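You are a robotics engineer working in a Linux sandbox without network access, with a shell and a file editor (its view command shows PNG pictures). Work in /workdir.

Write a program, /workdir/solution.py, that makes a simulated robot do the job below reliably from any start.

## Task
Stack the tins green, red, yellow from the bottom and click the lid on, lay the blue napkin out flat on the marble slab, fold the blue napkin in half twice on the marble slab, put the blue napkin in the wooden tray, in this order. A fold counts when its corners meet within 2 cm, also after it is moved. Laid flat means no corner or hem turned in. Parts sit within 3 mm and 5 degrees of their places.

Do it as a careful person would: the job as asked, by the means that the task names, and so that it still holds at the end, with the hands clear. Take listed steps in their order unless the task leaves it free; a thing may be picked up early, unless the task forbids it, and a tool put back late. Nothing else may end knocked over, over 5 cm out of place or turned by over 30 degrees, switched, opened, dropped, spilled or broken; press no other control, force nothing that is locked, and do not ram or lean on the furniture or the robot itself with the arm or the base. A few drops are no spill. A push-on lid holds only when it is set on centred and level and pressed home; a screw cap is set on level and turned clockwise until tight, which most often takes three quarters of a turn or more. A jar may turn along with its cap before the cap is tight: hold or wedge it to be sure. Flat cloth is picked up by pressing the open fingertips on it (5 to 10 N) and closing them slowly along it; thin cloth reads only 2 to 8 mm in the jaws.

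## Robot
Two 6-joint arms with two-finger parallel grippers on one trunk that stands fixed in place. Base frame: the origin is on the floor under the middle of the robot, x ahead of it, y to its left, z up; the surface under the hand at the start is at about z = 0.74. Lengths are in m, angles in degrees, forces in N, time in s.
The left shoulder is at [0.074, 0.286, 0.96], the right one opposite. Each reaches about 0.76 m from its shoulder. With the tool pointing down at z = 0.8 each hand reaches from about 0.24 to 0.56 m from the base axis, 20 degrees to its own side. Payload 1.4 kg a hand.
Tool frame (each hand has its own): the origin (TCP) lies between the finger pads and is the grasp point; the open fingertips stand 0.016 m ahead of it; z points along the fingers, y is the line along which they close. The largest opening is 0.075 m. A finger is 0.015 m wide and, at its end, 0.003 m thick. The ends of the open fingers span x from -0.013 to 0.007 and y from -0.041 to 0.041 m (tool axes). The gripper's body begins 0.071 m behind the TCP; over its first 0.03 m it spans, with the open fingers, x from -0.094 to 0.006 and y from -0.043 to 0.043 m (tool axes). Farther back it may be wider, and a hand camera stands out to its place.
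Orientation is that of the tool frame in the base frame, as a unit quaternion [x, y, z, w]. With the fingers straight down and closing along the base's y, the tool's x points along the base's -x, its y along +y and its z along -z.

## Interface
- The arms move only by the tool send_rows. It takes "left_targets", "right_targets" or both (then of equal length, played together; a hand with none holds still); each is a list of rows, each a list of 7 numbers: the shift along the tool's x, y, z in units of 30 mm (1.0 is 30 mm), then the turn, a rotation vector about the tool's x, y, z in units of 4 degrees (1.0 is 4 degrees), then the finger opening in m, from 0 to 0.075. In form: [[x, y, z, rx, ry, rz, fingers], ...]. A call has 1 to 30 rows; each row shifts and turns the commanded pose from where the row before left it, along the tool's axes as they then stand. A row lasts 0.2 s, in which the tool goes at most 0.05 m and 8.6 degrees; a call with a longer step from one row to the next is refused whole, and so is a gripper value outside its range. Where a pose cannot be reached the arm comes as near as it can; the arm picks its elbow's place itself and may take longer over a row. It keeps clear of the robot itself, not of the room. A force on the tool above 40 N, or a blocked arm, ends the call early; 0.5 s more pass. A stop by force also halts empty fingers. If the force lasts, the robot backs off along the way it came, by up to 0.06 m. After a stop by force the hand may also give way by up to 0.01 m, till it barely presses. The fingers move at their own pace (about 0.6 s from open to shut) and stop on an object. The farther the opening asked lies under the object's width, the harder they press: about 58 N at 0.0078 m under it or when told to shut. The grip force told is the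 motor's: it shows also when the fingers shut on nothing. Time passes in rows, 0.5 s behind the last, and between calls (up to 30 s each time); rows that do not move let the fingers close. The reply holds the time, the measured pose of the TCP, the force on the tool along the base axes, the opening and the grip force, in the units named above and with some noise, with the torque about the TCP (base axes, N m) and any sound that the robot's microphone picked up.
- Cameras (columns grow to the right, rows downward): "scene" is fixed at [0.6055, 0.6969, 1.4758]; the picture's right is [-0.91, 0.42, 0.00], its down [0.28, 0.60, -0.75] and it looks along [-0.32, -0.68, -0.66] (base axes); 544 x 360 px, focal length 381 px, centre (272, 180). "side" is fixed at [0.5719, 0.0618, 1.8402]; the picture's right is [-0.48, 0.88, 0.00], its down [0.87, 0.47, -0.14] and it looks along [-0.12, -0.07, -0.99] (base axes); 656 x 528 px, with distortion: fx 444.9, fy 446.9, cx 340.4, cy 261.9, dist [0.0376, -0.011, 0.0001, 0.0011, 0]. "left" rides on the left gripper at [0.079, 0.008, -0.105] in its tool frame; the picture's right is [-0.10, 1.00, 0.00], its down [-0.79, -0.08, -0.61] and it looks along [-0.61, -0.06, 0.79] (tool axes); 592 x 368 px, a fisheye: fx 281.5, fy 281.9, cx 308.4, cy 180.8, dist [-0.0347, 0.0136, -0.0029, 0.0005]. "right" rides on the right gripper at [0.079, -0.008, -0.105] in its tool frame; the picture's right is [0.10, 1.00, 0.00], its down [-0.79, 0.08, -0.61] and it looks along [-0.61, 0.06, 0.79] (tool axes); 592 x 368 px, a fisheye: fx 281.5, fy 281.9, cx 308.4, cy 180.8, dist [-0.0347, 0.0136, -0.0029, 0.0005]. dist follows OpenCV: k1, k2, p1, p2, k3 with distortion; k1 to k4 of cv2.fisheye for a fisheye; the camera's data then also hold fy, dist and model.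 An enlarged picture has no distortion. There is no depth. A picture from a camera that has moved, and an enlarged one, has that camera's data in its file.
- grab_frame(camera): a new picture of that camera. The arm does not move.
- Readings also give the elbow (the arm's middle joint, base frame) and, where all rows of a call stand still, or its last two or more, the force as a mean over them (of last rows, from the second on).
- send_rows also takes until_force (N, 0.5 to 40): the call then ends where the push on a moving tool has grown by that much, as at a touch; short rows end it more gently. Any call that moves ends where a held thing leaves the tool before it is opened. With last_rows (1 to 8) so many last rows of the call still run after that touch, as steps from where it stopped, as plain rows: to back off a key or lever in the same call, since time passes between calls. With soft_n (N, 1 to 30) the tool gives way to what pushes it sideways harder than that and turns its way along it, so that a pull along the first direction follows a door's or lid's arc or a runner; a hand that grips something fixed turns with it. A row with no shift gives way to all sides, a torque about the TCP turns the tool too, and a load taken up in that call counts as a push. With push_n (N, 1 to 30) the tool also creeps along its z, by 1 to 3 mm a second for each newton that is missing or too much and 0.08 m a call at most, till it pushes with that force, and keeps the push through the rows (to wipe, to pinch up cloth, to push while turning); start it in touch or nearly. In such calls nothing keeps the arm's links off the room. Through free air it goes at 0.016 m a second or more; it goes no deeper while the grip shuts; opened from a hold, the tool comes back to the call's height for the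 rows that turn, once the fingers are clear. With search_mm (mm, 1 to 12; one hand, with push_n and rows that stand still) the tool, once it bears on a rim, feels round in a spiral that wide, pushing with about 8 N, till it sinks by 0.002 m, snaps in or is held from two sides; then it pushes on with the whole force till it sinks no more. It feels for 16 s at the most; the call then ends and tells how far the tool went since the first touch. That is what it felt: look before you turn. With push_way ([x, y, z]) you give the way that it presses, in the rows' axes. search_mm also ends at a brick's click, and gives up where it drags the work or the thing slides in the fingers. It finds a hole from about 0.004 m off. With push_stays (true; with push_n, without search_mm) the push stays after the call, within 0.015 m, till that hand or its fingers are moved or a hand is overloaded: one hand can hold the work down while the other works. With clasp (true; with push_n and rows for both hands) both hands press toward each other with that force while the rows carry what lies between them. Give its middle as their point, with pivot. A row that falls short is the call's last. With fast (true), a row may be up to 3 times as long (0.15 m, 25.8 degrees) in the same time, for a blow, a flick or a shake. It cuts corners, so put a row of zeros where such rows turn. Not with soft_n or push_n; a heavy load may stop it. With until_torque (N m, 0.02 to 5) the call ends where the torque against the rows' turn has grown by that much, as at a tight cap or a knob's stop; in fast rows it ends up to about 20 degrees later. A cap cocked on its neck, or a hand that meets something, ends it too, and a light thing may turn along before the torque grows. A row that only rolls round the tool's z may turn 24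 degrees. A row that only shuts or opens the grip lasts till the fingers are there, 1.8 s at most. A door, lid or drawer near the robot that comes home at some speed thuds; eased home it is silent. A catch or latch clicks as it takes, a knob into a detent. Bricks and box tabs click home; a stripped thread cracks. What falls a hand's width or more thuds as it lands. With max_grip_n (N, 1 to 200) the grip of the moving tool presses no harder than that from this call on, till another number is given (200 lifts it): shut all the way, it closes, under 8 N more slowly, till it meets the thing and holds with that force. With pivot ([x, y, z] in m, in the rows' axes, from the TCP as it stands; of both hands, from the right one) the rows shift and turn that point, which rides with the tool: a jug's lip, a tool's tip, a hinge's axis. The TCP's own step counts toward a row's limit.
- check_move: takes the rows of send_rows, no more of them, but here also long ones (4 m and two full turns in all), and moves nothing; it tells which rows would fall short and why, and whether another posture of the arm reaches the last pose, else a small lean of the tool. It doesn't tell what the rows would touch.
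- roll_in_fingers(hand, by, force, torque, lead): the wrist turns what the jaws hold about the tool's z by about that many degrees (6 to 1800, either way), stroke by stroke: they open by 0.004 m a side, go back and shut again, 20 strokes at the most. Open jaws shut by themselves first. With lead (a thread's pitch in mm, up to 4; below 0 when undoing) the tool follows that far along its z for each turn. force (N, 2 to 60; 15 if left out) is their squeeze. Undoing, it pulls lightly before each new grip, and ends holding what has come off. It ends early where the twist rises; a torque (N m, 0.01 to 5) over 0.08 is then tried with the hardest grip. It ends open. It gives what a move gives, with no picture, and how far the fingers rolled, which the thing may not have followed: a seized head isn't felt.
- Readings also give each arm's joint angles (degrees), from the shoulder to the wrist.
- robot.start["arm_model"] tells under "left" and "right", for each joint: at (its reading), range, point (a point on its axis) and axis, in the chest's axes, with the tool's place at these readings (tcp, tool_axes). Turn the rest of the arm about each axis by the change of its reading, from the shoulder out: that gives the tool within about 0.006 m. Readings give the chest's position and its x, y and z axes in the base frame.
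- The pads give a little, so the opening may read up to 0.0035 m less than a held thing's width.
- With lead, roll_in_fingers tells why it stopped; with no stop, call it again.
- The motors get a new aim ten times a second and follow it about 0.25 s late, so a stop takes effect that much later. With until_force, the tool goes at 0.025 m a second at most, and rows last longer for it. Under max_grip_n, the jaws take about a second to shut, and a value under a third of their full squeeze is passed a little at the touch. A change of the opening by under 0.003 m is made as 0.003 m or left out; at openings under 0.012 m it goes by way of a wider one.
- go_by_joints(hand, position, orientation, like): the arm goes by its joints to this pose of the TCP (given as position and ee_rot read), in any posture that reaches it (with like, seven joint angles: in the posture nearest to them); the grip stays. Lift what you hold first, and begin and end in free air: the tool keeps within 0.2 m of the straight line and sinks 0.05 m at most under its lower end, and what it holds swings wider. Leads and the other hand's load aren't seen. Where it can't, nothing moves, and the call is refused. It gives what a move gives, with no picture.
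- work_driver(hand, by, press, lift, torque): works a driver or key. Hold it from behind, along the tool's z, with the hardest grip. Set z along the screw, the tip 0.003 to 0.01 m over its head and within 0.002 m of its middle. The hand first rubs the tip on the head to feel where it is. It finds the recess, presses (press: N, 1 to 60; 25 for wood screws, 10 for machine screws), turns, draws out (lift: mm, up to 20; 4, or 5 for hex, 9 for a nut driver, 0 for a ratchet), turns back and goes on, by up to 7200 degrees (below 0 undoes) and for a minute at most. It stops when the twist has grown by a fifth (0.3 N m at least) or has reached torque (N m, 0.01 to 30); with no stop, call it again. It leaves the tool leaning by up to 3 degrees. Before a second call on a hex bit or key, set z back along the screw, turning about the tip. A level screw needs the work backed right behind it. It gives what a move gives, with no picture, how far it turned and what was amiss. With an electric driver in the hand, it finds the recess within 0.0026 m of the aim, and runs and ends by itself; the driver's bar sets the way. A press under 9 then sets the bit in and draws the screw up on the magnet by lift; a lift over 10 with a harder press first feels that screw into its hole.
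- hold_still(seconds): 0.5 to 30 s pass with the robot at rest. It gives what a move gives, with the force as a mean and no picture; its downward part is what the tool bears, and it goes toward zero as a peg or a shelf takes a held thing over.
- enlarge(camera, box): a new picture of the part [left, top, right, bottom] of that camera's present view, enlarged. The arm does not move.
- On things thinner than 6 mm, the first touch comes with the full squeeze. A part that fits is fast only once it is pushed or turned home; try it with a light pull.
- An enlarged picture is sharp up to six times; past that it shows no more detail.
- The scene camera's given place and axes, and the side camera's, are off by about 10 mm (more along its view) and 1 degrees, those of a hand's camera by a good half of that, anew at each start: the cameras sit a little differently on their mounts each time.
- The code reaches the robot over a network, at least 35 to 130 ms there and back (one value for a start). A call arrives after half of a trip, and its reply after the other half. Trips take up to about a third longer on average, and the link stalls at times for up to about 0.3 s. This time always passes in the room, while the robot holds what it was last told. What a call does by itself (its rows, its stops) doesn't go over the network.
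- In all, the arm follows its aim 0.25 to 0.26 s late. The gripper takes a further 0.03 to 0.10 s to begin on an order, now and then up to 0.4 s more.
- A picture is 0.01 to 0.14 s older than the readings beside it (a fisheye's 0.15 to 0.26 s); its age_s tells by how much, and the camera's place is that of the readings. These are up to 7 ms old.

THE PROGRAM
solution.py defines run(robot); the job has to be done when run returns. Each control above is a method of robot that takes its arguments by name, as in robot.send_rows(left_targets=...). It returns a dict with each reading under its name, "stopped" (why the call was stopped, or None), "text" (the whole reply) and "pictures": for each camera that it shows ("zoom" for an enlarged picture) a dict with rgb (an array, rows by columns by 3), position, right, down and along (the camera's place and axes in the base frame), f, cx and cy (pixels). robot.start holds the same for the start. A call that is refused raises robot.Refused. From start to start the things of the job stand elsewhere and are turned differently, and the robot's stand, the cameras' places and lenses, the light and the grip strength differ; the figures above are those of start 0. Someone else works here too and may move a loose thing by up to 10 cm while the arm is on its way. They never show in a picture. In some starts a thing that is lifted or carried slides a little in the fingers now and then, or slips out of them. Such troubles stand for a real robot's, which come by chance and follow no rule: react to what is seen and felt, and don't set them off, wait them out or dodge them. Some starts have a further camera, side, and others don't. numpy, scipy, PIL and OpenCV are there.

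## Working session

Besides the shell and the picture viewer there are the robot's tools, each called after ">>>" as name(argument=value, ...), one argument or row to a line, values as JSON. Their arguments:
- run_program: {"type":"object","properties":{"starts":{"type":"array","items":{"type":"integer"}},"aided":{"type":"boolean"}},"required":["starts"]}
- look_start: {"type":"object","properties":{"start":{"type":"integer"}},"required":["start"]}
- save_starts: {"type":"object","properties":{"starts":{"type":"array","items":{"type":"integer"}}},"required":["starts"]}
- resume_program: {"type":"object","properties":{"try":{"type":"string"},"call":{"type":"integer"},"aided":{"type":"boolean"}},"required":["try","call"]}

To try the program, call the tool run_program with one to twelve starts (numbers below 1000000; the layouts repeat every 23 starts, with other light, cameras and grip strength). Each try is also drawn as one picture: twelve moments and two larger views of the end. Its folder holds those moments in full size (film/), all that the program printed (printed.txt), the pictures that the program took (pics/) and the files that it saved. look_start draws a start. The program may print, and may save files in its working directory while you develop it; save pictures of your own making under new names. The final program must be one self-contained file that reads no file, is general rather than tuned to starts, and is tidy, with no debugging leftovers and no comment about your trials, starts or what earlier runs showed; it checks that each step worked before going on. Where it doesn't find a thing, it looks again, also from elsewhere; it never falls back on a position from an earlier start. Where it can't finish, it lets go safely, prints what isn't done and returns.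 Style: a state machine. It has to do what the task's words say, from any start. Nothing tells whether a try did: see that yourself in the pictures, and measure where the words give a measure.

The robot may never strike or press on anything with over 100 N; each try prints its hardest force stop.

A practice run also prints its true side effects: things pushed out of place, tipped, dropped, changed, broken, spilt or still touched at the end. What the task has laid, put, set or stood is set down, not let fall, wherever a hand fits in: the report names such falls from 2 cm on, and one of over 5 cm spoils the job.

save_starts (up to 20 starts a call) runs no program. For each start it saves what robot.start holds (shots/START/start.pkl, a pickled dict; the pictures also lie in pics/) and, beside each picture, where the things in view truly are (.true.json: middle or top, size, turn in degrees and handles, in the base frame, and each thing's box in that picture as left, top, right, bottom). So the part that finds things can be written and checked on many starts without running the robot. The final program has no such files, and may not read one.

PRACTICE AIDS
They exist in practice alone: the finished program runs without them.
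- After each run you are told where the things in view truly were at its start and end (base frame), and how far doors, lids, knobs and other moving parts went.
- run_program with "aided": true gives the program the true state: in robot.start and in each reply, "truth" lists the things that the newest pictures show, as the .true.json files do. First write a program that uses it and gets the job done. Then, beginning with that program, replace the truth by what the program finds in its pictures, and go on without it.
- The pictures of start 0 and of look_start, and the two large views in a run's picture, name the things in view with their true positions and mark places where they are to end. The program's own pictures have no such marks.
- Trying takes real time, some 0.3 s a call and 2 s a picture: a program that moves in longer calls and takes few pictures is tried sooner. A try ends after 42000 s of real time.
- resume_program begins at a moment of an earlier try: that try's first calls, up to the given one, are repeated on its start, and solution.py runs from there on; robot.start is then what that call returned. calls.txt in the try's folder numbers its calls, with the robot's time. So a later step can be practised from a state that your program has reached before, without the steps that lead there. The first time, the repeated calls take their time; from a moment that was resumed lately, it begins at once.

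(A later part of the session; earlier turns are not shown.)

```bash
cd /workdir && cat src/f_job.py && cat exp/common.py exp/two.py exp/k.py exp/loop.py
```

```text
# ---------------------------------------------------------------- the job

class Job:
    """The state machine: each state is a method that returns the name of the next one."""

    AFTER_SETBACK = {"calibrate": "calibrate", "find_parts": "find_parts", "move_part": "find_parts"}
    PATIENCE = {"calibrate": 4, "find_parts": 10, "fold_once": 8, "finish": 3}
    REMEDIES = ("scrape", "sweep", "scrape", "sweep", "scrape")

    def __init__(self, robot):
        self.rig = Rig(robot)
        self.tiffin, self.napkin = Tiffin(self.rig), Napkin(self.rig)
        self.state, self.visits = "calibrate", collections.Counter()
        self.folds, self.layings, self.remedies = 0, 0, 0

    def calibrate(self):
        self.rig.locate_slab()
        self.rig.calibrate()
        return "find_parts"

    def find_parts(self):
        if self.tiffin.next is None:
            return "find_napkin"
        self.tiffin.survey()
        return "move_part"

    def move_part(self):
        self.tiffin.move_next()
        return "move_part" if self.tiffin.next else "find_napkin"

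    def find_napkin(self):
        self.napkin.search()
        return self.next_for_napkin()

    def next_for_napkin(self):
        """The state that follows from how the napkin lies; a fold only counts while the napkin keeps its shape."""
        napkin = self.napkin
        if self.folds == 2 and napkin.is_quartered():
            napkin.locate_tray()
            if napkin.is_in_tray():
                return "finish"
            return "tuck_in" if self.rig.tray.beyond(napkin.cloth.centre) < -0.055 else "line_up"
        if self.folds == 1 and napkin.is_halved():
            return "fold_twice" if napkin.lies_at(napkin.lane) else "centre"
        self.folds = 0
        if napkin.is_flat():
            return "fold_once" if napkin.lies_at(self.rig.slab.centre) else "centre"
        if napkin.is_nearly_flat() and self.remedies < len(self.REMEDIES):
            self.remedies += 1
            return self.REMEDIES[self.remedies - 1]
        if napkin.shows_near_hem() and not napkin.is_folded() and self.layings < 2:
            return "lay_flat"
        return "draw_out" if napkin.is_in_reach() else "fetch"

    def fetch(self):
        self.napkin.fetch()
        return "find_napkin"

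    def draw_out(self):
        self.layings, self.remedies = 0, 0
        self.napkin.draw_out()
        return "stretch"

    def stretch(self):
        self.napkin.stretch()
        return self.next_for_napkin()

    def lay_flat(self):
        self.layings, self.remedies = self.layings + 1, 0
        self.napkin.lay_flat()
        return self.next_for_napkin()

    def scrape(self):
        self.napkin.scrape()
        return self.next_for_napkin()

    def sweep(self):
        self.napkin.sweep()
        return self.next_for_napkin()

    def centre(self):
        self.napkin.slide_to(self.napkin.lane if self.folds else self.rig.slab.centre, self.rig.slab)
        return self.next_for_napkin()

    def fold_once(self):
        self.folds = 1 if self.napkin.fold_once() <= FOLD_TOLERANCE else 0
        return self.next_for_napkin()

    def fold_twice(self):
        self.folds = 2 if self.napkin.fold_twice() <= FOLD_TOLERANCE else 0
        return self.next_for_napkin()

    def line_up(self):
        if self.rig.slab.beyond(self.napkin.cloth.centre) < -0.04:
            self.napkin.line_up()
        return "put_away" if self.napkin.is_quartered() else "find_napkin"

    def put_away(self):
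        self.napkin.put_away()
        return self.next_for_napkin()

    def tuck_in(self):
        self.napkin.slide_to(self.rig.tray.centre, self.rig.tray, 10)
        return self.next_for_napkin()

    def finish(self):
        for arm in self.rig.arms:
            self.rig.rest(arm)
        return "done"

    def step(self):
        """Runs one state; after a setback the hands put down what they hold, and the robot looks again."""
        try:
            self.state = getattr(self, self.state)()
        except (Setback, self.rig.robot.Refused) as setback:
            self.report(setback)
            self.state = self.AFTER_SETBACK.get(self.state, "find_napkin")
            with contextlib.suppress(Setback, self.rig.robot.Refused):
                self.tiffin.put_back()
                self.napkin.put_down()

    def report(self, setback):
        print(f"Setback in {self.state}: {setback}")

    def left_to_do(self):
        stacking = ["click the lid on" if name == "lid" else f"stack the {name} tin" for name in PARTS[len(self.tiffin.stack):]]
        folding = ["lay the napkin flat and fold it", "fold the napkin a second time", "put the napkin in the tray"]
        return stacking + folding[self.folds:]

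    def run(self):
        while self.state != "done" and self.visits[self.state] < self.PATIENCE.get(self.state, 30):
            self.visits[self.state] += 1
            self.step()
        if self.state == "done":
            print("The job is done.")
            return
        with contextlib.suppress(Setback, self.rig.robot.Refused):
            self.finish()
        print("Not done: " + "; ".join(self.left_to_do()) + ".")


def run(robot):
    Job(robot).run()
mm=lambda x:(np.array(x)*1e3).round().astype(int).tolist()
def runno(): return int(os.getcwd().split('/runs/')[1][:3])
def truec(rig):
    sl=rig.slab; return sl.centre+(np.array(tru('blue napkin')['own_corners'])-SPY.truth['marble slab']['top'])@yawed(sl.yaw).T
def spread4(tag=''):
    if 'blue napkin' not in SPY.truth: return
    c=np.array(tru('blue napkin')['own_corners']); d=cdist(c,c)[np.triu_indices(4,1)]; log('SPREAD',tag,mm(d[d<0.15]),mm(c-[0,0,0.75]),'top',mm(tru('blue napkin')['top_z']-0.75))
MOMENTS={}
def moment(run,ck,call=None):
    for l in open(f'/workdir/runs/{run}/calls.txt'):
        if l.split()[0]==str(call or ck): MOMENTS[float(l.split()[1])]=(run,ck,call or ck)
def moment2(run,ck,run2,call):
    for l in open(f'/workdir/runs/{run2}/calls.txt'):
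        if l.split()[0]==str(call): MOMENTS[float(l.split()[1])]=(run,ck,call)
def auto(f):
    global run
    def run(robot):
        k=min(MOMENTS,key=lambda k:abs(k-robot.start['time'])); job=quick(robot,*MOMENTS[k]); log('FROM',MOMENTS[k]); job.__dict__.setdefault('leeway',1.0)
        try: f(job,job.rig,job.napkin)
        except Exception: log(traceback.format_exc())
        log('END')
STOP=(); ONCE=True
def main(job):
    while job.state!='done' and job.visits[job.state]<30 and job.state not in STOP:
        s=job.state; job.visits[s]+=1; job.step()
        if s in('fold_once','fold_twice','put_away'):
            fixed('scene',job.napkin.cloth.centre,0.14 if s=='fold_once' else 0.1,s); spread4(s)
            if ONCE and (s=='put_away' and job.state!='find_napkin' or not job.folds and job.state!='find_napkin'): break
def onward(job,rig,n): job.state='find_napkin'; main(job)
def relc(rig,tag,ref=2):
    c=truec(rig); d=cdist(c,c).max(); log('REL',tag,mm(c-at_height(c[ref],rig.slab.centre[2])),'max3',mm(d),'max2',mm(cdist(c[:,:2],c[:,:2]).max()),'ref',mm(c[ref,:2]),'top',mm(tru('blue napkin')['top_z']-0.75))
_rel=ClothHands.release
def _rel2(h,arms): arms=list(arms); log('  release at',[round(a.opening*1e3,1) for a in arms]); _rel(h,arms)
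ClothHands.release=_rel2
def rec(tag,rig,**k):
    if 'blue napkin' in SPY.truth: pickle.dump(dict(tag=tag,n=SPY.n,true=truec(rig),top=tru('blue napkin')['top_z'],tips={a.name:a.pose for a in rig.arms},jaws={a.name:a.opening for a in rig.arms},**k),open('rec.pkl','ab'))
def _around(name):
    f=getattr(Napkin,name)
    def g(n):
        rec('before '+name,n.rig,est=n.cloth.corners); r=f(n); rec('after '+name,n.rig,est=n.cloth.corners,box=n.cloth.box,r=r); log('  RESULT',name,r and round(r*1e3)); return r
    setattr(Napkin,name,g)
for _n in('fold_once','fold_twice','line_up','put_away'): _around(_n)
_wrap(Napkin,'worst_flaw',lambda n,r:log('  flaw',mm(r[0]-n.cloth.centre)[:2],r[1].round(1)[:2],mm(r[2])))
JAM=0.0075; PP=dict(w1=0.042,lean1=0.6,drag1=0.005,off2=0,f2=14,lift2=0)
_wrap(Rig,'set_jaws',lambda rig,r,o:max(o.values())==0 and JOB[0].napkin.hands.holders and log('  shut',[round(a.opening*1e3,1) for a in o]))
_wrap(ClothHands,'pinch',lambda h,*a:rec('pinched',h.rig)); _wrap(ClothHands,'gather',lambda h,*a:rec('pinched',h.rig))
_wrap(Swatch,'find',lambda s,r,views,guess,legs,*a:rec('find',JOB[0].rig,guess=guess,legs=legs,tints=s.tints,found=r,est=JOB[0].napkin.cloth.corners))
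_wrap(Napkin,'put_away',lambda n,r:n.find_corner(n.swatches[2],1))
def yaw_of(p): return bearing(-(turn_onto(p[:3,2],-UP)@p[:3,0]))
def two_bites(K,E,k,e,on):
    hem=unit(e-k)
    away=lambda w:(lambda poses,yaws:3*np.maximum(0.35-poses[:,:3,2]@w,0))
    return {K:Bite(k+0.022*hem,on,5.0,0.03,np.radians(5),away(hem)),E:Bite(e+0.02*on,unit(-hem+0.4*on),1.5,0.022,np.radians(6),lambda poses,yaws:3*(0.8+poses[:,2,2])**2*10+3*np.maximum(poses[:,:3,2]@hem,0))}
def two_route(h,starts,ends,pts,rigour):
    wishes={a:pose(blend(starts[a],ends[a],np.linspace(0,1,len(pts[a])+1)[1:])[:,:3,:3],pts[a]) for a in starts}; plans=[]
    for order in itertools.permutations(wishes):
        routes,total,balls={},0.0,NO_ARM
        for arm in order:
            routes[arm],cost=h.nearest_route(arm,starts[arm],wishes[arm],balls,rigour)
            total,balls=total+cost,arm.balls(arm.solve(routes[arm])[0],0.025)[:,None]
        plans.append((routes,total))
    return plans[0] if np.isfinite(plans[0][1]) else plans[1]
ARCH=np.array([[0.07,0.035],[0.2,0.08],[0.35,0.115],[0.5,0.13],[0.65,0.11],[0.8,0.07],[0.92,0.035],[1,0.012]])
def two_plan(h,K,E,starts,bites,gk,ge,on):
    hem=unit(ge-gk); z=h.rig.slab.centre[2]
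    goal={K:gk+0.022*hem-0.03*on,E:ge-0.028*on-0.02*hem}; pts={}
    for a in(K,E): p=starts[a][:3,3]; pts[a]=at_height(p+ARCH[:,:1]*(goal[a]-p),z+ARCH[:,1])
    i=bites[E].inward; back=i-2*(i@on)*on
    ends={K:hand_pose(goal[K],yaw_of(starts[K]),0.75,bearing(-on+0.5*hem)),E:hand_pose(goal[E],yaw_of(starts[E])+YE*wrap(bearing(-back)-bearing(i)),0.7,bearing(-hem-0.5*on))}
    return two_route(h,{K:starts[K],E:starts[E]},ends,pts,1)
YE=0.7
def _ground(self,centre,reach):
    plan=Plan(centre,reach,0.001); p=self.rig.on_surface(plan.points)
    p[...,2]=np.maximum(p[...,2],self.rig.slab.centre[2]-np.maximum(self.rig.slab.beyond(p)-0.02,0)/3); plan.points=p; return plan
Napkin.ground=_ground
def scoop_poses(rig,edge,inward,w=0.04,bite=0.02,lam=1.08):
    R=hand_pose(edge,bearing(inward)-np.pi/2,lam,bearing(inward)); n=R[:3,1]*np.sign(R[2,1]); ov=rig.slab.beyond(edge)
    pts=at_height(edge,rig.table)+np.array([[-0.02,0.05],[-0.012,0.012],[-0.012,0.003],[ov-0.004,0.002],[ov-0.004,0.014],[bite,0.015]])@[inward,UP]
    return pose(R[:3,:3],pts+w/2*n)
def scoop(h,arm,edge,inward):
    rig=h.rig; P=scoop_poses(rig,edge,inward); st=lambda i:log('NOTE',mm(arm.tip-P[i,:3,3]),arm.force)
    rig.travel(arm,P[0],0.04); st(0); rig.follow({arm:P[1:3]},0.015); rig.settle({arm:P[2]},0.0015,2); st(2); close_up(rig,arm,0.06)
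    rig.follow({arm:P[3:4]},0.005); st(3); close_up(rig,arm,0.06)
    rig.follow({arm:P[4:]},0.005); st(5); close_up(rig,arm,0.06); h.holders.append(arm); rig.set_jaws({arm:0.0}); close_up(rig,arm,0.06)
    log('NOTE in hand',mm(apply(inverse(arm.pose),truec(rig))))
moment('163_start15',343)
def f(job,rig,n):
    r=runno(); h=n.hands; c=n.cloth.corners; sl=rig.slab.centre; L,R=rig.arms
    G=legs_of(c); rig.rest(L)
    scoop(h,R,c[1]+0.02*G[1][0],G[1][1])
    b=Bite(c[0]+0.034*G[0][1],unit([1,0.3]@G[0]),5.0,0.022,np.radians(6)); h.pinch({L:b})
    def shot(t,y=0,z=0): fixed('scene',c.mean(0)+[0,y,z],0.15,t); relc(rig,t,1)
    off={R:np.array([0.02,0.02]),L:(L.tip-c[0])@np.linalg.pinv(G[0])}
    base={R:c[1]+[0.02,0.0]@G[1],L:c[0]+[off[L][0],0.0]@G[0]}
    ends={R:hand_pose(base[R],0,0.2,np.pi/2),L:hand_pose(base[L],0,0.5,-0.7)}
    W,cost=two_route(h,{a:a.pose for a in rig.arms},ends,{a:base[a]+np.linspace(0.25,1,4)[:,None]*(0.16-off[a][1])*UP for a in rig.arms},2); log('NOTE',cost,[desc(W[a][-1]) for a in W])
    rig.follow(W,0.02); shot('hang',-0.08,0.08)
    t=truec(rig); c2=c+level(t[:2].mean(0)-c[2])
    goal={R:c2[2]+off[R]@G[2],L:c2[3]+off[L]@G[3]}
    ends={R:hand_pose(goal[R],0,0.3,-np.pi/2),L:hand_pose(goal[L],1.2,0.6,-0.4)}
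    W,cost=two_route(h,{a:a.pose for a in rig.arms},ends,{a:goal[a]+np.array([[-0.14,0.125],[-0.1,0.11],[-0.055,0.07],[-0.022,0.035],[0,0.012]])@[LEFT,UP]*(1 if a is R else 0.88) for a in rig.arms},2); log('NOTE',cost,[desc(W[a][-1]) for a in W])
    rig.follow({a:w[:3] for a,w in W.items()},0.02); rig.look(R,disc(c2[2],0.08)); relc(rig,'hover',1)
    rig.follow({a:w[3:] for a,w in W.items()},0.02); shot('down',0.0)
    for a in rig.arms: close_up(rig,a,0.08)
    h.holders=[]; rig.set_jaws(dict.fromkeys(rig.arms,0.012)); out={R:LEFT,L:unit([-1,0.6,0])}
    rig.follow({a:h.nearest_route(a,a.pose,shifted(a.pose,np.array([[0.02,0.0],[0.035,0.0],[0.035,0.04]])@[out[a],UP]))[0] for a in rig.arms},0.012)
    for a in rig.arms: rig.rest(a)
    shot('released',0.0)
auto(f)
FOLD_TOLERANCE=np.inf; LIMIT=1e9; SOFT,HARD=4300,5500
def _carried(h,r,ways,*a,**k):
    if JOB[0].state in('fold_once','fold_twice'):
        fixed('scene',np.mean([a.tip for a in ways],0)-0.04*UP,0.16 if len(ways)>1 else 0.12,'carried'); rec('carried',h.rig)
_wrap(ClothHands,'carry',_carried)
def _shut(rig,r,o):
    if max(o.values())==0 and JOB[0].state in('fold_once','fold_twice'):
        for a in o: close_up(rig,a,0.07)
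_wrap(Rig,'set_jaws',_shut)
def main(job):
    rnd=np.random.default_rng(int(os.getcwd().split('start')[-1].split('/')[0])+1000*runno()); el=lambda:time.time()-SPY.t0; errors=0
    while job.state!='done' and el()<HARD+400*job.folds and errors<5 and job.visits['find_parts']<10:
        s=job.state; job.visits[s]+=1
        if s in('fold_once','fold_twice'):
            PP.update({k:float(rnd.choice(v)) for k,v in CHOICES.items()}); log('PP',PP); rec('PP',job.rig,pp=dict(PP))
        try:
            job.step()
            if s in('fold_once','fold_twice','put_away') and job.state!='find_napkin':
                fixed('scene',job.napkin.cloth.centre,0.14 if s=='fold_once' else 0.1,s); spread4(s)
                c=np.array(tru('blue napkin')['own_corners']); d=np.sort(cdist(c,c)[np.triu_indices(4,1)])
                if job.folds and (d[1]>0.022 if s=='fold_once' else s=='fold_twice' and el()<SOFT):
                    job.folds=0; job.state=job.next_for_napkin()
        except Exception: log(traceback.format_exc()); errors+=1; job.state='find_napkin'
CHOICES=dict(w1=[0.04,0.046],lean1=[0.6,1.05],drag1=[0.005,0.06],off2=[0,0.015],f2=[8,16],lift2=[0,0.003])
```

```bash
cd /workdir && cat src/c_rig.py
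```

```text
# ---------------------------------------------------------------- the arms

# Balls that wrap the hand: x, y, z from the shut fingertips, the share of the opening that adds to y, and the radius.
HAND_BALLS = np.array([[x, side * y, z, side / 2, radius]
                       for x, y, z, radius in [(-0.003, 0.001, -0.012, 0.012), (-0.014, 0.003, -0.042, 0.021),
                                               (-0.015, 0.008, -0.078, 0.025), (-0.07, 0.008, -0.078, 0.025)]
                       for side in (-1, 1)] + [[0.083, 0, -0.128, 0, 0.025], [-0.044, 0, -0.11, 0, 0.05]])
ARM_RADII = np.r_[HAND_BALLS[:, 4], 0.045, 0.045, 0.05, 0.045, 0.045, 0.055, 0.045, 0.045, 0.055]
NO_ARM = np.zeros((len(ARM_RADII), 3))
OPEN_FINGERTIPS = np.array([[0.0064, -0.039, -0.001], [0.0064, 0.039, -0.001]])
FINGER_SHAPE = np.array([[0.009, -0.002, 0.002], [0.009, 0.006, 0.002], [-0.008, -0.002, 0.002],
                         [-0.06, -0.002, -0.085], [0.004, -0.002, -0.085], [0.004, 0.03, -0.085]])
PALM_SHAPE = np.array(list(itertools.product((-0.094, 0.008), (-0.046, 0.046), (-0.08, -0.117))))


def arms_apart(balls, others):
    squares = np.sum(balls ** 2, -1)[..., None] + np.sum(others ** 2, -1)[..., None, :] - 2 * balls @ np.swapaxes(others, -1, -2)
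    return (np.sqrt(np.abs(squares)) - ARM_RADII[:, None] - ARM_RADII).min((-1, -2))


class Arm:
    """One arm: its readings, what it was last told, and how its true pose differs from the read one."""

    # Spreads of the calibrated errors: joint zeros, sag per N m, the camera's mount and the arm's.
    SPREAD = np.r_[np.radians([0.6, 0.6, 0.6, 3, 2.5, 3]), np.radians([0.01, 0.04, 0.04, 0.3, 0.3, 0.3]),
                   [0.008] * 3, np.radians([0.5] * 3), [0.004] * 3, np.radians([0.3, 1.0, 0.1])]
    SAG = np.radians([0, 0.14, 0, 0.35, 0.7, 0])
    PLAY = np.radians(0.12)

    def __init__(self, name, start):
        self.name = name
        chest = pose(np.array(start["chest axes"]).T, start["chest position"])
        self.chain = Chain(start["arm_model"][name], chest)
        self.lens = View(start["pictures"][name])
        self.mount = inverse(self.chain.tool) @ self.lens.frame
        self.errors = np.zeros(len(self.SPREAD))
        self.play = np.zeros(6)
        self.balance = np.ones(3, np.float32)
        self.read(start)
        self.aim = self.angles
        self.jaw = self.opening

    def read(self, reply):
        axes = Rotation.from_quat(reply[self.name + "_ee_rot"]).as_matrix()
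        self.angles = self.chain.solve(pose(axes, reply[self.name + "_position"] + TIP_AHEAD * axes[:, 2]))[0]
        self.opening = float(np.clip(reply[self.name + "_opening"], 0, JAW_OPEN))
        self.squeeze = reply[self.name + "_finger_force"]
        self.force = np.array(reply.get(self.name + "_mean force", reply[self.name + "_wrist_force"]))

    def _bend(self, angles, errors):
        """True minus read joint angles."""
        hand = self.chain.forward(angles) @ np.array([-0.04, 0, -0.12, 1])
        return errors[:6] + (self.SAG + errors[6:12]) * self.chain.torques(angles, hand[..., :3], -10 * UP)

    def _stand(self, errors):
        """How the whole arm is displaced; the readings are about right in the home posture."""
        home = self.chain.forward(self.chain.home + self._bend(self.chain.home, errors))
        return shifted(small_pose(errors[18:]), self.chain.tool[:3, 3]) @ pose(np.eye(3), -home[:3, 3])

    def true_pose(self, angles, errors=None, play=None):
        errors = self.errors if errors is None else errors
        bent = angles + self._bend(angles, errors) + (self.play if play is None else play)
        return self._stand(errors) @ self.chain.forward(bent)

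    def camera_in_hand(self, errors=None):
        errors = self.errors if errors is None else errors
        return self.mount @ small_pose(errors[12:18])

    def solve(self, target):
        """The joint readings at which the hand truly has a pose, and the degrees of room there."""
        angles, room = self.chain.solve(inverse(self._stand(self.errors)) @ target)
        angles = angles - self._bend(angles, self.errors) - self.play
        return angles, np.minimum(self.chain.solve(self.chain.forward(angles))[1], room + 2)

    @property
    def pose(self):
        return self.true_pose(self.angles)

    @property
    def tip(self):
        return self.pose[:3, 3]

    def shifted_aims(self, shifts):
        return self.solve(shifted(self.true_pose(self.aim), shifts))[0]

    def rows(self, track, openings):
        """The rows for send_rows that lead through a list of joint aims."""
        poses = self.chain.forward(track) @ pose(np.eye(3), -TIP_AHEAD * UP)
        steps = inverse(poses[:-1]) @ poses[1:]
        return np.c_[steps[:, :3, 3] / 0.03, np.degrees(rotvec_of(steps[:, :3, :3])) / 4, np.broadcast_to(openings, len(steps))]

    def outward(self, point):
        return bearing(point - self.chain.foot)

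    def distance(self, point):
        return norm(level(point - self.chain.foot))

    def balls(self, angles, opening=None):
        """The middles of balls with ARM_RADII that wrap the arm, from the fingertips to the shoulder."""
        points, axes = self.chain.joints(angles)
        shoulder, elbow, knuckle, wrist = np.moveaxis(points[..., 1:5, :], -2, 0)
        motor = wrist - 0.06 * self.chain.signs[4] * axes[..., 4, :]
        limbs = np.stack([motor, wrist, *np.linspace(knuckle, elbow, 4), *np.linspace(elbow, shoulder, 4)[1:]], -2)
        hand = HAND_BALLS[:, :3] + HAND_BALLS[:, 3:4] * [0, self.opening if opening is None else opening, 0]
        return np.concatenate([apply(self.true_pose(angles), hand), limbs], -2)


class Rig:
    """Both arms with their cameras, and what they have to keep clear of."""

    def __init__(self, robot):
        self.robot = robot
        self.arms = self.left, self.right = [Arm(name, robot.start) for name in HANDS]
        self.slab, self.tray = None, None
        self.posts = {"mast": (2 * UP, 0.04)}
        self.sounds = ""
        self.random = np.random.default_rng(0)

    def other(self, arm):
        return self.right if arm is self.left else self.left

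    def nearer(self, point):
        return min(self.arms, key=lambda arm: arm.distance(point))

    @property
    def table(self):
        return TABLE_HEIGHT if self.slab is None else self.slab.centre[2] - SLAB_THICKNESS

    def on_surface(self, points):
        heights = SLAB_THICKNESS * (self.slab.beyond(level(points)) < 0)
        if self.tray is not None:
            beyond = self.tray.beyond(level(points))
            heights = np.select([beyond < -TRAY_WALL, beyond < 0], [TRAY_FLOOR, TRAY_HEIGHT], heights)
        return at_height(points, self.table + heights)

    # ------------------------------------------------------------ keeping clear

    def clearance(self, arm, angles, opening=JAW_OPEN, ignore=(), other_balls=None):
        """The least distance of the arm from the table, the robot and the upright things in posts."""
        balls, other = arm.balls(angles, opening), self.other(arm)
        others = other.balls(other.angles) if other_balls is None else other_balls
        hand, both_radii = slice(len(HAND_BALLS)), ARM_RADII[:, None] + ARM_RADII
        past_trunk = np.where(LEFT, np.abs(balls), balls) - np.abs(arm.chain.foot) - [0.11, 0.12, -0.05]
        gaps = [(balls[..., 4:, 2] - ARM_RADII[4:]).min(-1) - self.table - TRAY_HEIGHT + 0.004,
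                arms_apart(balls, others),
                (norm(balls[..., hand, None, :] - balls[..., None, -3:, :]) - both_radii[hand, -3:]).min((-1, -2)) - 0.015,
                (norm(np.maximum(past_trunk, 0)) - ARM_RADII)[..., :-3].min(-1)]
        for name, (top, radius) in self.posts.items():
            if name not in ignore:
                beside, above = norm(level(balls - top)) - radius, balls[..., 2] - top[2]
                gaps.append((np.hypot(np.maximum(beside, 0), np.maximum(above, 0)) - ARM_RADII).min(-1))
        return np.min(gaps, axis=0)

    def strain(self, arm, targets, opening, ignore=(), other_balls=None):
        """A cost for poses: small in easy reach, infinite out of reach or too close to something."""
        angles, room = arm.solve(targets)
        clear = self.clearance(arm, angles, opening, ignore, other_balls)
        cost = np.maximum(12 - room, 0) / 12 + np.maximum(0.025 - clear, 0) / 0.025
        return np.where((room > 2) & (clear > 0.004), cost, np.inf)

    @staticmethod
    def cheapest_route(arm, options, costs, start):
        """Picks one pose from each row of options so that costs and joint travel are least; returns poses and cost."""
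        totals, previous, choices = np.zeros(1), arm.solve(start)[0][None], []
        for angles, cost in zip(arm.solve(options)[0], costs):
            ways = totals + 10 * cdist(angles, previous, "sqeuclidean")
            totals, previous = ways.min(1) + cost, angles
            choices.append(ways.argmin(1))
        picks = [totals.argmin()]
        for choice in choices[:0:-1]:
            picks.insert(0, choice[picks[0]])
        return options[np.arange(len(options)), picks], totals.min()

    # ------------------------------------------------------------ moving

    def note(self, reply):
        for arm in self.arms:
            arm.read(reply)
        self.sounds += " ".join(line for line in reply["text"].splitlines() if line.startswith("heard"))

    def wait(self, seconds=0.5):
        self.note(self.robot.hold_still(seconds=seconds))

    def send(self, tracks, jaws=None):
        """Plays one list of joint aims per arm, a row each; a step that is too long for a row is halved."""
        tracks = {arm: np.array([arm.aim, *track]) for arm, track in tracks.items()}
        rows = {arm: arm.rows(track, (jaws or {}).get(arm, arm.jaw)) for arm, track in tracks.items()}
        too_long = np.any([(norm(steps[:, :3]) > 1.63) | (norm(steps[:, 3:6]) > 2.1) for steps in rows.values()], axis=0)
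        if too_long.any():
            long = np.flatnonzero(too_long)
            return self.send({arm: np.insert(track[1:], long, (track[long] + track[long + 1]) / 2, 0) for arm, track in tracks.items()},
                             {arm: np.repeat(steps[:, 6], 1 + too_long) for arm, steps in rows.items()})
        for first in range(0, len(too_long), 30):
            reply = self.robot.send_rows(**{arm.name + "_targets": rows[arm][first:first + 30].tolist() for arm in rows})
            self.note(reply)
            for arm, track in tracks.items():
                arm.aim, arm.jaw = track[:first + 31][-1], rows[arm][:first + 30][-1, 6]
            if reply["stopped"] or "out of reach" in reply["text"]:
                for arm in tracks:
                    arm.aim = arm.angles
                raise Setback(f"the arm was stopped: {reply['stopped'] or 'out of reach'}")

    def swing(self, goals, pace=0.045):
        """Moves arms straight in joint space."""
        count = 1
        while True:
            tracks = {arm: np.linspace(arm.aim, goal, count + 1) for arm, goal in goals.items()}
            steps = [gap(arm.chain.forward(track[:-1]), arm.chain.forward(track[1:])) for arm, track in tracks.items()]
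            excess = max(max(way.max() / pace, angle.max() / 8) for way, angle in steps)
            if excess <= 1:
                return self.send({arm: track[1:] for arm, track in tracks.items()})
            count = int(np.ceil(count * excess))

    def follow(self, routes, pace=0.03):
        """Moves hands together along straight lines through lists of poses; pace is in metres a row."""
        routes = {arm: np.array([arm.true_pose(arm.aim), *route]) for arm, route in routes.items()}
        needs = [np.maximum(way / pace, angle / 7) for way, angle in (gap(r[:-1], r[1:]) for r in routes.values())]
        counts = np.maximum(np.ceil(np.max(needs, axis=0)), 1).astype(int)
        tracks = {}
        for arm, route in routes.items():
            poses = np.concatenate([blend(a, b, np.arange(1, n + 1) / n) for a, b, n in zip(route, route[1:], counts)])
            angles, room = arm.solve(poses)
            if room.min() < -12:
                raise Setback(f"the {arm.name} arm cannot follow its way")
            tracks[arm] = np.clip(angles, *arm.chain.limits.T)
        self.send(tracks)

    def go(self, arm, target, pace=0.03):
        self.follow({arm: [target]}, pace)

    def travel(self, arm, target, opening=JAW_OPEN):
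        """Takes an empty hand to a pose, by a detour if something is in the way."""
        goal, widest = arm.solve(target)[0], max(opening, arm.opening)
        arm.jaw = opening
        need = min(0.025, self.clearance(arm, np.array([arm.angles, goal]), widest).min() - 0.003)
        if self.clearance(arm, np.linspace(arm.angles, goal, 25), widest).min() < need:
            middle = (arm.angles + goal) / 2
            vias = middle + self.random.normal(size=(200, 6)) * np.linspace(0.1, 0.6, 200)[:, None]
            vias, room = arm.chain.solve(arm.chain.forward(vias))
            vias = vias[room > 3]
            ways = np.concatenate([np.linspace(arm.angles, vias, 14), np.linspace(vias, goal, 14)])
            clear = self.clearance(arm, ways, widest).min(0)
            if clear.max() < min(need, 0.003):
                raise Setback(f"no free way for the {arm.name} arm")
            self.swing({arm: vias[np.argmax(np.minimum(clear, need) - 0.002 * norm(vias - middle))]})
        self.swing({arm: goal})

    def settle(self, targets, within=0.001, tries=8):
        """Nudges the aims until the joints' friction and sag no longer keep the hands off their poses."""
        for _ in range(tries):
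            aims = {}
            for arm, target in targets.items():
                way, angle = gap(arm.pose, target)
                if way > within or angle > 1.0:
                    aims[arm] = arm.aim + np.clip(arm.solve(target)[0] - arm.angles, -0.03, 0.03)
            if not aims:
                break
            self.swing(aims)

    def press(self, forces, rows=2, air=0.0):
        """Goes through a gap of air, then shifts the aims so that the soft joints add these forces at the fingertips."""
        tracks = {}
        for arm, force in forces.items():
            touch = arm.shifted_aims(air * unit(force))
            tracks[arm] = np.linspace(touch, touch + arm.chain.torques(arm.angles, arm.tip, force) / JOINT_STIFFNESS, rows + 1)
        self.send(tracks)

    def set_jaws(self, openings):
        self.send({arm: [arm.aim] for arm in openings}, openings)

    def rest_pose(self, arm):
        side = np.sign(arm.chain.foot[1])
        return hand_pose(at_height(arm.chain.foot + 0.27 * heading(0.7 * side), 1.03), 0.7 * side, 0.4)

    def rest(self, arm):
        if gap(arm.pose, self.rest_pose(arm))[0] > 0.03:
            self.travel(arm, self.rest_pose(arm))

    # ------------------------------------------------------------ looking

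    def sight(self, arm, poses, points):
        """Which points the camera would see, past its open fingers and the other arm, from hand poses."""
        cameras = poses @ arm.camera_in_hand()
        local = apply(inverse(cameras), points)
        across, down = np.moveaxis(local[..., :2] / np.maximum(local[..., 2:], 1e-3), -1, 0)
        past_fingers = (down < -0.16 + 0.7 * np.clip(np.abs(across) - 0.35, 0, 0.6)) | ((np.abs(across) < 0.18) & (down < 0.2))
        other = self.other(arm)
        eyes = cameras[..., None, :3, 3]
        balls = other.balls(other.angles) - eyes
        rays = unit(points - eyes)
        along = np.maximum(rays @ np.swapaxes(balls, -1, -2), 0)
        past_arm = (norm(balls)[..., None, :] ** 2 - along ** 2 > ARM_RADII ** 2)[..., 2:].all(-1)
        return past_fingers & past_arm & (np.abs(across) < 1.0) & (down > -1.05)

    def lookouts(self, arm, middle, heights, count=6000):
        """Reachable, clear hand poses around a point, and their joint angles."""
        random = self.random.uniform
        swing = arm.outward(middle) + random(-0.7, 0.7, count)
        tips = at_height(arm.chain.foot + random(0.15, 0.62, (count, 1)) * heading(swing), self.table + random(*heights, count))
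        poses = hand_pose(tips, swing + random(-1.8, 1.8, count), random(0, 0.9, count), swing + random(-1.2, 1.2, count))
        poses = poses[(arm.chain.solve(poses)[1] > 7) & (tips[:, 0] > 0.24) & (np.abs(swing) < 1.2)]
        angles = arm.solve(poses)[0]
        clear = self.clearance(arm, angles) > 0.03
        return poses[clear], angles[clear]

    def go_look(self, arm, points, steepness=1.0, away_from=None):
        """Takes an open hand to where its camera sees the points at about that sine of slope, and returns the view."""
        poses, angles = self.lookouts(arm, points.mean(0), (0.14, 0.45))
        eyes = (poses @ arm.camera_in_hand())[:, :3, 3]
        score = (4 * self.sight(arm, poses, points).mean(1) - 2 * np.abs(unit(eyes[:, None] - points)[..., 2] - steepness).mean(1)
                 - 0.05 * np.abs(angles - arm.angles).max(1))
        if away_from is not None:
            score += 3 * np.minimum(norm(eyes - away_from), 0.2)
        best = np.argsort(-score)[:30]
        direct = self.clearance(arm, np.linspace(arm.angles, angles[best], 12)[2:]).min(0) > 0.025
        for choice in best[np.argsort(-score[best] - 0.3 * direct)][::10]:
            with contextlib.suppress(Setback):
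                self.travel(arm, poses[choice])
                return self.look(arm, points)
        raise Setback(f"the {arm.name} arm cannot get to where it would see")

    def snapshot(self, arm, points):
        """An enlarged picture from a hand's camera that takes in the points, with the robot masked out."""
        self.wait()
        lens = arm.lens
        lens.frame = arm.pose @ arm.camera_in_hand()
        pixels = np.clip(lens.project(points), [60, 0], lens.size - [60, 0])
        low = np.minimum(pixels.min(0), lens.size - 100)
        box = np.r_[low, np.maximum(pixels.max(0), low + [100, 40])]
        view = View(self.robot.enlarge(camera=arm.name, box=[int(v) for v in box])["pictures"]["zoom"], arm.balance)
        view.frame = lens.frame
        view.cover(apply(arm.pose, PALM_SHAPE))
        for side in (-1, 1):
            view.cover(apply(arm.pose, (FINGER_SHAPE + [0, arm.opening / 2, 0]) * [1, side, 1]))
        other = self.other(arm)
        for middle, radius in zip(other.balls(other.angles), ARM_RADII):
            view.cover(middle + ring(0, radius) @ turn_onto(UP, middle - view.eye).T)
        return view

    def register(self, arm, view, spread, doubts):
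        """Corrects a view's pose, and the arm's play with it, by the slab's edges; returns those edges."""
        def camera(play):
            return arm.true_pose(arm.angles, play=play) @ arm.camera_in_hand()

        for doubt in doubts:
            edges = slab_edges(view, self.slab, doubt)
            arm.play = least_squares(lambda play: np.r_[edge_misfit(camera(play), edges, self.slab), play / spread],
                                     np.zeros(6), loss="soft_l1", x_scale=0.01).x
            view.frame = camera(arm.play)
        return edges

    def look(self, arm, points):
        arm.play = np.zeros(6)
        view = self.snapshot(arm, points)
        self.register(arm, view, Arm.PLAY, [0.02])
        return view

    # ------------------------------------------------------------ calibrating

    def locate_slab(self):
        """Finds the slab roughly, from the hands' present places or else from others."""
        for swing in (None, 0.0, -0.6, 0.6):
            if swing is not None:
                self.swing({arm: arm.solve(hand_pose(at_height(arm.chain.foot + 0.27 * heading(swing), 1.0), swing, 0.25))[0]
                            for arm in self.arms})
            cameras = HANDS + ("scene",)
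            views = [View(self.robot.grab_frame(camera=name)["pictures"][name]) for name in cameras]
            score, slab = max((find_slab(view) for view in views), key=lambda found: found[0])
            if score > 0.45:
                self.slab = slab
                return
        raise Setback("the marble slab is not in sight")

    def measure_fingertips(self, arm):
        """Holds the open fingers in front of the slab and returns the rays to their tips."""
        poses, angles = self.lookouts(arm, self.slab.centre, (0.12, 0.2))
        eyes = (poses @ arm.camera_in_hand())[:, None, :3, 3]
        rays = unit(apply(poses, OPEN_FINGERTIPS) - eyes)
        behind = eyes + rays * (self.slab.centre[2] - eyes[..., 2:]) / np.minimum(rays[..., 2:], -0.01)
        order = np.argsort(self.slab.beyond(behind).max(1) + 0.02 * np.abs(angles - arm.angles).max(1))
        for choice in order[:40:10]:
            self.travel(arm, poses[choice])
            tips = apply(arm.pose, OPEN_FINGERTIPS)
            view = self.snapshot(arm, apply(arm.pose, ring(0, 0.058)))
            rays = find_fingertips(view, view.project(tips))
            if rays is not None:
                return rays
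        raise Setback(f"the {arm.name} fingertips cannot be made out")

    def sight_slab(self, arm, count=10):
        """Views the slab from postures that differ much; returns joint angles, view and edge rays for each."""
        outline = self.slab.outline(8)
        poses, angles = self.lookouts(arm, self.slab.centre, (0.12, 0.35))
        seen = self.sight(arm, poses, outline).mean(1)
        good = seen >= min(0.6, np.percentile(seen, 90))
        poses, angles, chosen = poses[good], angles[good], [seen[good].argmax()]
        weights = np.array([2, 2, 1.5, 2, 2, 0.7])
        while len(chosen) < count:
            chosen.append(norm((angles[:, None] - angles[chosen]) * weights).min(1).argmax())
        sightings = []
        while chosen:
            nearest = min(chosen, key=lambda i: np.abs(angles[i] - arm.angles).max())
            chosen.remove(nearest)
            self.travel(arm, poses[nearest])
            view = self.snapshot(arm, Square(self.slab.centre, self.slab.yaw, SLAB_SIDE + 0.08).outline(4))
            edges = self.register(arm, view, 0.06, [0.13, 0.05, 0.012])
            arm.play = np.zeros(6)
            if len(set(edges[:, 0])) >= 3:
                sightings.append((arm.angles, view, edges))
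        if len(sightings) < 6:
            raise Setback(f"the {arm.name} camera saw too little of the slab")
        return list(zip(*sightings))

    def calibrate(self):
        """Fits both arms' errors and the slab's place to views of the slab and of the fingertips."""
        angles, views, edges, tips = {}, {}, {}, {}
        for arm in self.arms:
            self.rest(self.other(arm))
            angles[arm], views[arm], edges[arm] = self.sight_slab(arm)
            tips[arm] = self.measure_fingertips(arm)
        spread = np.r_[0.05, 0.05, 0.003, 0.1, Arm.SPREAD, Arm.SPREAD]

        def unpack(values):
            values = values * spread
            slab = Square(self.slab.centre + values[:3], self.slab.yaw + values[3], SLAB_SIDE)
            return slab, dict(zip(self.arms, values[4:].reshape(2, -1)))

        def cameras(arm, errors):
            return arm.true_pose(np.array(angles[arm]), errors[arm]) @ arm.camera_in_hand(errors[arm])

        def misfit(values):
            slab, errors = unpack(values)
            parts = [values]
            for arm in self.arms:
                rays = unit(apply(inverse(arm.camera_in_hand(errors[arm])), OPEN_FINGERTIPS))
                parts.append((rays - tips[arm]).ravel() / 0.002)
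                parts += [edge_misfit(camera, seen, slab) / 2 for camera, seen in zip(cameras(arm, errors), edges[arm])]
            return np.concatenate(parts)

        values = np.zeros(len(spread))
        for doubt in (0.015, 0.006, 0.004):
            values = least_squares(misfit, values, loss="soft_l1", max_nfev=25, ftol=1e-4).x
            slab, errors = unpack(values)
            for arm in self.arms:
                for view, camera in zip(views[arm], cameras(arm, errors)):
                    view.frame = camera
                edges[arm] = [slab_edges(view, slab, doubt) for view in views[arm]]
        if np.median(np.abs(misfit(values))) > 0.7 or min(sum(map(len, edges[arm])) for arm in self.arms) < 500:
            raise Setback("the views of the slab do not agree")
        self.slab = slab
        for arm in self.arms:
            arm.errors = errors[arm]
            arm.balance = arm.balance * white_balance(views[arm], slab)
```

```bash
cd /workdir && cat dev/hooks.py dev/jobhooks.py dev/clothhooks.py dev/q.sh dev/vv.py dev/v.py dev/r.py
```

```text
# ================================================================ DEV HOOKS
import pickle, time, os, traceback, copy
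np.set_printoptions(precision=4, suppress=True, linewidth=180)
_lf = open('log.txt', 'a') if '/runs/' in os.getcwd() else None
class Spy:
    def __init__(s, robot, n=0):
        s._r=robot; s.n=n; s.start=robot.start; s.Refused=robot.Refused; s.truth={}; s.t=robot.start.get('time',0); s.see(robot.start); s.t0=time.time(); print(time.strftime('%H:%M:%S'),file=_lf)
    def see(s,r):
        for t in r.get('truth') or []: s.truth[t['name']]=t
        s.t=r.get('time',s.t); s.last=r
    def __getattr__(s, name):
        f=getattr(s._r,name)
        def call(**k):
            s.n+=1; r=f(**k); s.see(r)
            extra=[l for l in r['text'].splitlines() if not l.startswith(('time','left_','right_','chest','taken','stops so far')) and 'f, cx' not in l and 'joints allow' not in l]
            if extra or r['stopped']: log('  REPLY',name,r['stopped'],extra,r.get('left_joint angles'),r.get('right_joint angles'))
            return r
        return call
SPY=None; SHOTS=[]
def log(*a): print(f'[{SPY.n} {SPY.t:.0f}s {time.time()-SPY.t0:.0f}r]' if SPY else '',*a,file=_lf,flush=True)
def keep(view,tag='',**k):
    v=copy.copy(view); v.rgb=view.rgb.clip(0,255).astype(np.uint8)
    os.makedirs('v',exist_ok=True); pickle.dump(dict(view=v.__dict__,tag=tag,n=SPY.n,truth=copy.deepcopy(SPY.truth),**k),open(f'v/{SPY.n:04d}.pkl','wb'))
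def _wrap(cls,name,after):
    f=getattr(cls,name)
    def g(self,*a,**k):
        r=f(self,*a,**k); after(self,r,*a,**k); return r
    setattr(cls,name,g)
_keep=lambda rig,v,arm,*a,**k: keep(v,arm.name,hand=arm.pose,opening=arm.opening,slab=rig.slab.__dict__)
_wrap(Rig,'snapshot',_keep); _wrap(Rig,'look',_keep)
_FIX={}
def fixed(cam,c,r,tag=''):
    if cam not in _FIX: _FIX[cam]=View(SPY.grab_frame(camera=cam)['pictures'][cam])
    v=_FIX[cam]; px=v.project(np.array(c)+r*np.r_[np.eye(3),-np.eye(3)])
    box=np.clip(np.r_[px.min(0),px.max(0)],0,np.r_[v.size,v.size]).round().astype(int).tolist()
    try: keep(View(SPY.enlarge(camera=cam,box=box)['pictures']['zoom']),cam+' '+str(tag))
    except SPY.Refused as e: log('refused',e)
def tru(n): return [t for k,t in SPY.truth.items() if n in k][0]
def rel(a,b):
    try: return ((np.array(tru(a)['centre'])-tru(b)['centre'])*1e3).round(1),tru(a)['tilt']
    except Exception: return ''
def _cg(t,v): h=t.held; log('  grip',t.load,(t.grip[:3,3]*1e3).round(1),'tilt',np.degrees(h[:2,2]).round(1),'open',t.carrier.opening)
_wrap(Tiffin,'check_grip',_cg)
_wrap(Tiffin,'plan',lambda t,r,n:log('PLAN',n,r[0].name,r[2]))
_wrap(Tiffin,'aim_at_stack',lambda t,r:log('  aimed',rel(t.load,t.stack[-1]),((t.held[:3,3]-t.places[t.stack[-1]])*1e3).round(1)))
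_wrap(Tiffin,'refind',lambda t,r,a,n:log('  refind',n,r[:3,3],np.degrees(r[:2,2]).round(1)))
Job.report=lambda j,e:log('SETBACK',j.state,repr(e),[f.name for f in traceback.extract_tb(e.__traceback__) if f.name!='g'][1:])
def checkpoint(job):
    r=job.rig.robot; job.rig.robot=None; os.makedirs('ck',exist_ok=True)
    class P(pickle.Pickler):
        def persistent_id(s,o): return o.__name__ if isinstance(o,type) and globals().get(o.__name__) is o and o.__module__==Job.__module__ else None
    with open(f'ck/{SPY.n:04d}.pkl','wb') as f: P(f).dump((job,SPY.truth))
    job.rig.robot=r
def restore(robot,run,n):
    global SPY
    class U(pickle.Unpickler):
        def persistent_load(s,name): return globals()[name]
    job,truth=U(open(f'/workdir/runs/{run}/ck/{n:04d}.pkl','rb')).load()
    SPY=job.rig.robot=Spy(robot,n); SPY.truth={**truth,**SPY.truth}
    return job
_wrap(Job,'step',lambda j,r:(log('STATE ->',j.state),checkpoint(j)))
RESUME=None
def main(job): job.run()
def run(robot):
    global SPY
    if RESUME: job=restore(robot,*RESUME)
    else: SPY=Spy(robot); job=Job(SPY)
    try: main(job)
    except Exception: log(traceback.format_exc())
    log('END')
def quick(robot,run,n,base=0):
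    job=restore(robot,run,n); SPY.n=base
    job.__dict__.setdefault('layings',1); job.__dict__.setdefault('remedies',0); job.napkin.__dict__.pop('lane',None); job.rig.__dict__.setdefault('tray',getattr(job.napkin,'tray',None)); job.folds=job.folds or 0; job.napkin.hands.misses=0; JOB[0]=job
    for a in job.rig.arms: a.read(robot.start); a.aim=a.angles; a.jaw=a.opening if a.opening>0.008 else 0.0
    return job
def nap(tag=''):
    t=tru('blue napkin'); c=np.array(t['own_corners']); log('NAP',tag,(c*1e3).round().astype(int).tolist(),'open',t['lies_open'],'top',t['top_z'],'jaws',[round(SPY.last[h+'_opening']*1e3,1) for h in HANDS if h+'_opening' in SPY.last]); return c
def desc(p): return f"yaw {np.degrees(bearing(-(turn_onto(p[:3, 2], -UP) @ p[:3, 0]))):.0f} z {p[:3,2].round(2)}"
def close_up(rig,arm,r=0.06): rig.snapshot(arm,ring(arm.tip,r))
def script(f,*ck):
    global run
    def run(robot):
        job=quick(robot,*ck)
        try: f(job,job.rig,ClothHands(job.rig))
        except Exception: log(traceback.format_exc())
        log('END')
LASTN={}
def _ci(c,r,plan,views): LASTN['views']=list(views)
_wrap(Cloth,'__init__',_ci)
def _dump():
    os.makedirs('n',exist_ok=True); pickle.dump(LASTN['d'],open(f"n/{LASTN['d']['n']:04d}.pkl",'wb'))
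def _obs(n,r,centre,*a):
    c=n.cloth; im=np.zeros(c.plan.points.shape,np.uint8)
    for v in LASTN['views'][::-1]:
        s=v.shows(c.plan.points); im[s]=v.sample(c.plan.points).clip(0,255)[s]
    t=SPY.truth.get('blue napkin'); sl=n.rig.slab; tc=None
    if t: tc=sl.centre+(np.array(t['own_corners'])-SPY.truth['marble slab']['top'])@yawed(sl.yaw).T
    who=[f.name for f in traceback.extract_stack() if f.name not in('g','_obs')][-1]
    LASTN['d']=dict(n=SPY.n,who=who,im=cv2.imencode('.png',im)[1],centre=c.plan.points.mean((0,1)),c=c.centre,outline=c.outline,hem=c.near_hem(),true=tc,open=t and t['lies_open'],bites=[],slab=sl.__dict__); _dump()
    log('  seen',who,len(LASTN['views']),'share',round(c.share,2),'hem',norm(np.diff(c.near_hem(),axis=0)).round(3),'open',t and t['lies_open'])
_wrap(Napkin,'observe',_obs)
_pinch=ClothHands.pinch
def _pn(h,bites,*a):
    if 'd' in LASTN: LASTN['d']['bites']+=[(b.edge,b.inward) for b in bites.values()]; _dump()
    try: _pinch(h,bites,*a)
    finally: log('  drawn',[(a.name,round(a.opening*1e3,1),mm(a.tip-b.middle),desc(a.pose)) for a,b in bites.items()])
ClothHands.pinch=_pn
_gather=ClothHands.gather
def _gn(h,bites,*a):
    try: _gather(h,bites,*a)
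    finally: log('  drawn',[(a.name,round(a.opening*1e3,1),mm(a.tip-b.middle),desc(a.pose)) for a,b in bites.items()])
ClothHands.gather=_gn
FILM=False
_follow=Rig.follow
def _fo(rig,routes,pace=0.03):
    r=np.array(list(routes.values())[0])
    if FILM and traceback.extract_stack()[-2].name=='carry' and r[:,2,3].max()>1.0:
        j=r[:,2,3].argmax()+1; _follow(rig,{a:q[:j] for a,q in routes.items()},pace)
        fixed('scene',np.mean([a.tip for a in routes],0)-0.16*UP,0.21,'hang'); routes={a:q[j:] for a,q in routes.items()}
    _follow(rig,routes,pace)
Rig.follow=_fo
Cloth.__getstate__=lambda c:{**c.__dict__,'views':[]}
Plan.__getstate__=lambda p:{**p.__dict__,'points':p.points.astype(np.float32)}
def _shape(j,r,*a):
    c=j.napkin.cloth
    try:
        co=c.corners; sides=np.roll(co,-1,0)-co; m=lambda x:(np.array(x)*1e3).round().astype(int).tolist()
        s=['sides',m(norm(sides)),'cg',m(c.gaps(co)),'eg',m(c.gaps((co+np.linspace(0.1,.9,12)[:,None,None]*sides).reshape(-1,3)).max())]
        if 'blue napkin' in SPY.truth: tc=np.array(tru('blue napkin')['own_corners']); s+=['true',m(norm(np.roll(tc,-1,0)-tc)),m(norm(tc[:2]-tc[2:])),tru('blue napkin')['lies_open']]
        log('  SHAPE',j.state,'->',r,*s)
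        if j.folds and 'blue napkin' in SPY.truth: nap()
    except Exception as e: log('  SHAPE',e)
_wrap(Job,'next_for_napkin',_shape)
def _sw(s,r,views,guess,legs,reach,margin):
    e=''
    if 'blue napkin' in SPY.truth: c=truec(JOB[0].rig); d=c-r[0]; e=mm(d[norm(d)<0.06])
    log('  swatch','top' if not margin else 'low','shift',mm(r[0]-guess)[:2],'fit',round(r[1],2),'true-found',e)
_wrap(Swatch,'find',_sw)
JOB=[None]
_step=Job.step
def _st(j): JOB[0]=j; _step(j)
Job.step=_st
LIMIT=2400
def _lim(j,r):
    if time.time()-SPY.t0>LIMIT and not j.folds: raise TimeoutError('dev limit')
_wrap(Job,'step',_lim)
#!/bin/bash
for r in "$@"; do echo == $r; cat /workdir/runs/${r}_*/log.txt | grep  "drawn\|REL\|Error\|Setback\|SETBACK\|force\|NOTE" | cut -d']' -f2- | cut -c1-170; done; date
#!/usr/bin/env python3
# vv.py runs(comma) slice cols size [tags]
from lib import *
a=sys.argv[1:]; os.system("rm -f /workdir/view/v.png"); ims=[]
for r in sorted(sum([glob.glob(f'/workdir/runs/{x}')+glob.glob(f'/workdir/runs/{x}_*') for x in a[0].split(',')],[])):
    r=os.path.basename(r); fs=sorted(glob.glob(rundir(r)+'/v/*.pkl'))[-int(os.environ.get('LAST',60)):]
    vs=[d for d in map(lv,fs) if len(a)<5 or any(t in d['tag'] for t in a[4].split(','))]
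    ims+=[label(cv2.resize(u8(d['v'].rgb),None,fx=int(a[3])/max(d['v'].size),fy=int(a[3])/max(d['v'].size),interpolation=cv2.INTER_AREA),f"{r.replace('_start','/')} {d['n']} {d['tag']}") for d in eval(f'vs[{a[1]}]')]
print(len(ims)); save('v',montage(ims,int(a[2]),int(a[3]),max(i.shape[0] for i in ims)))
#!/usr/bin/env python3
# v.py run lo hi [cols size tagfilter]
from lib import *
a=sys.argv[1:]
os.system("rm -f /workdir/view/v.png"); vs=views(a[0],int(a[1]),int(a[2])); cols=int(a[3]) if len(a)>3 else 4; sz=int(a[4]) if len(a)>4 else 400
if len(a)>5: vs=[d for d in vs if any(t in d['tag'] for t in a[5].split(','))]
vs=list({d['n']:d for d in vs}.values()); print(len(vs)); save('v',montage([label(u8(d['v'].rgb),f"{d['n']} {d['tag']}") for d in vs],cols,sz,sz))
import sys,glob,pickle,os
import numpy as np
from scipy.spatial.distance import cdist
def recs(d):
    out=[]
    if os.path.exists(d+'/rec.pkl'):
        f=open(d+'/rec.pkl','rb')
        while True:
            try: out.append(pickle.load(f))
            except EOFError: break
    return out
mm=lambda x:(np.array(x)*1e3).round().astype(int).tolist()
if __name__=='__main__':
  for d in sorted(sum([glob.glob(f'/workdir/runs/{r}*') for r in sys.argv[1].split(',')],[])):
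    print(os.path.basename(d)); order=None
    for r in recs(d):
        c=r['true']
        if r['tag']=='before fold_once': order=cdist(r['est'],c).argmin(1)
        if order is not None: c=c[order]
        if r['tag']=='find' or (len(sys.argv)>2 and not any(t in r['tag'] for t in sys.argv[2].split(','))): continue
        D=cdist(c,c)
        if D.max()<0.1: print(f"  {r['n']} {r['tag']:18s} max {mm(D.max())}/{mm(cdist(c[:,:2],c[:,:2]).max())}",*[mm(np.r_[(p-c[0])[:2],p[2]-c[:,2].min()]) for p in c[1:]],'top',mm(r['top']-0.75),'est',r.get('r') and mm(r['r']))
        elif r['tag'] in('after fold_once',): print(f"  {r['n']} {r['tag']:18s}",mm(c[1]-c[0]),mm(c[2]-c[3]),'top',mm(r['top']-0.75),'est',mm(r['r']))
```

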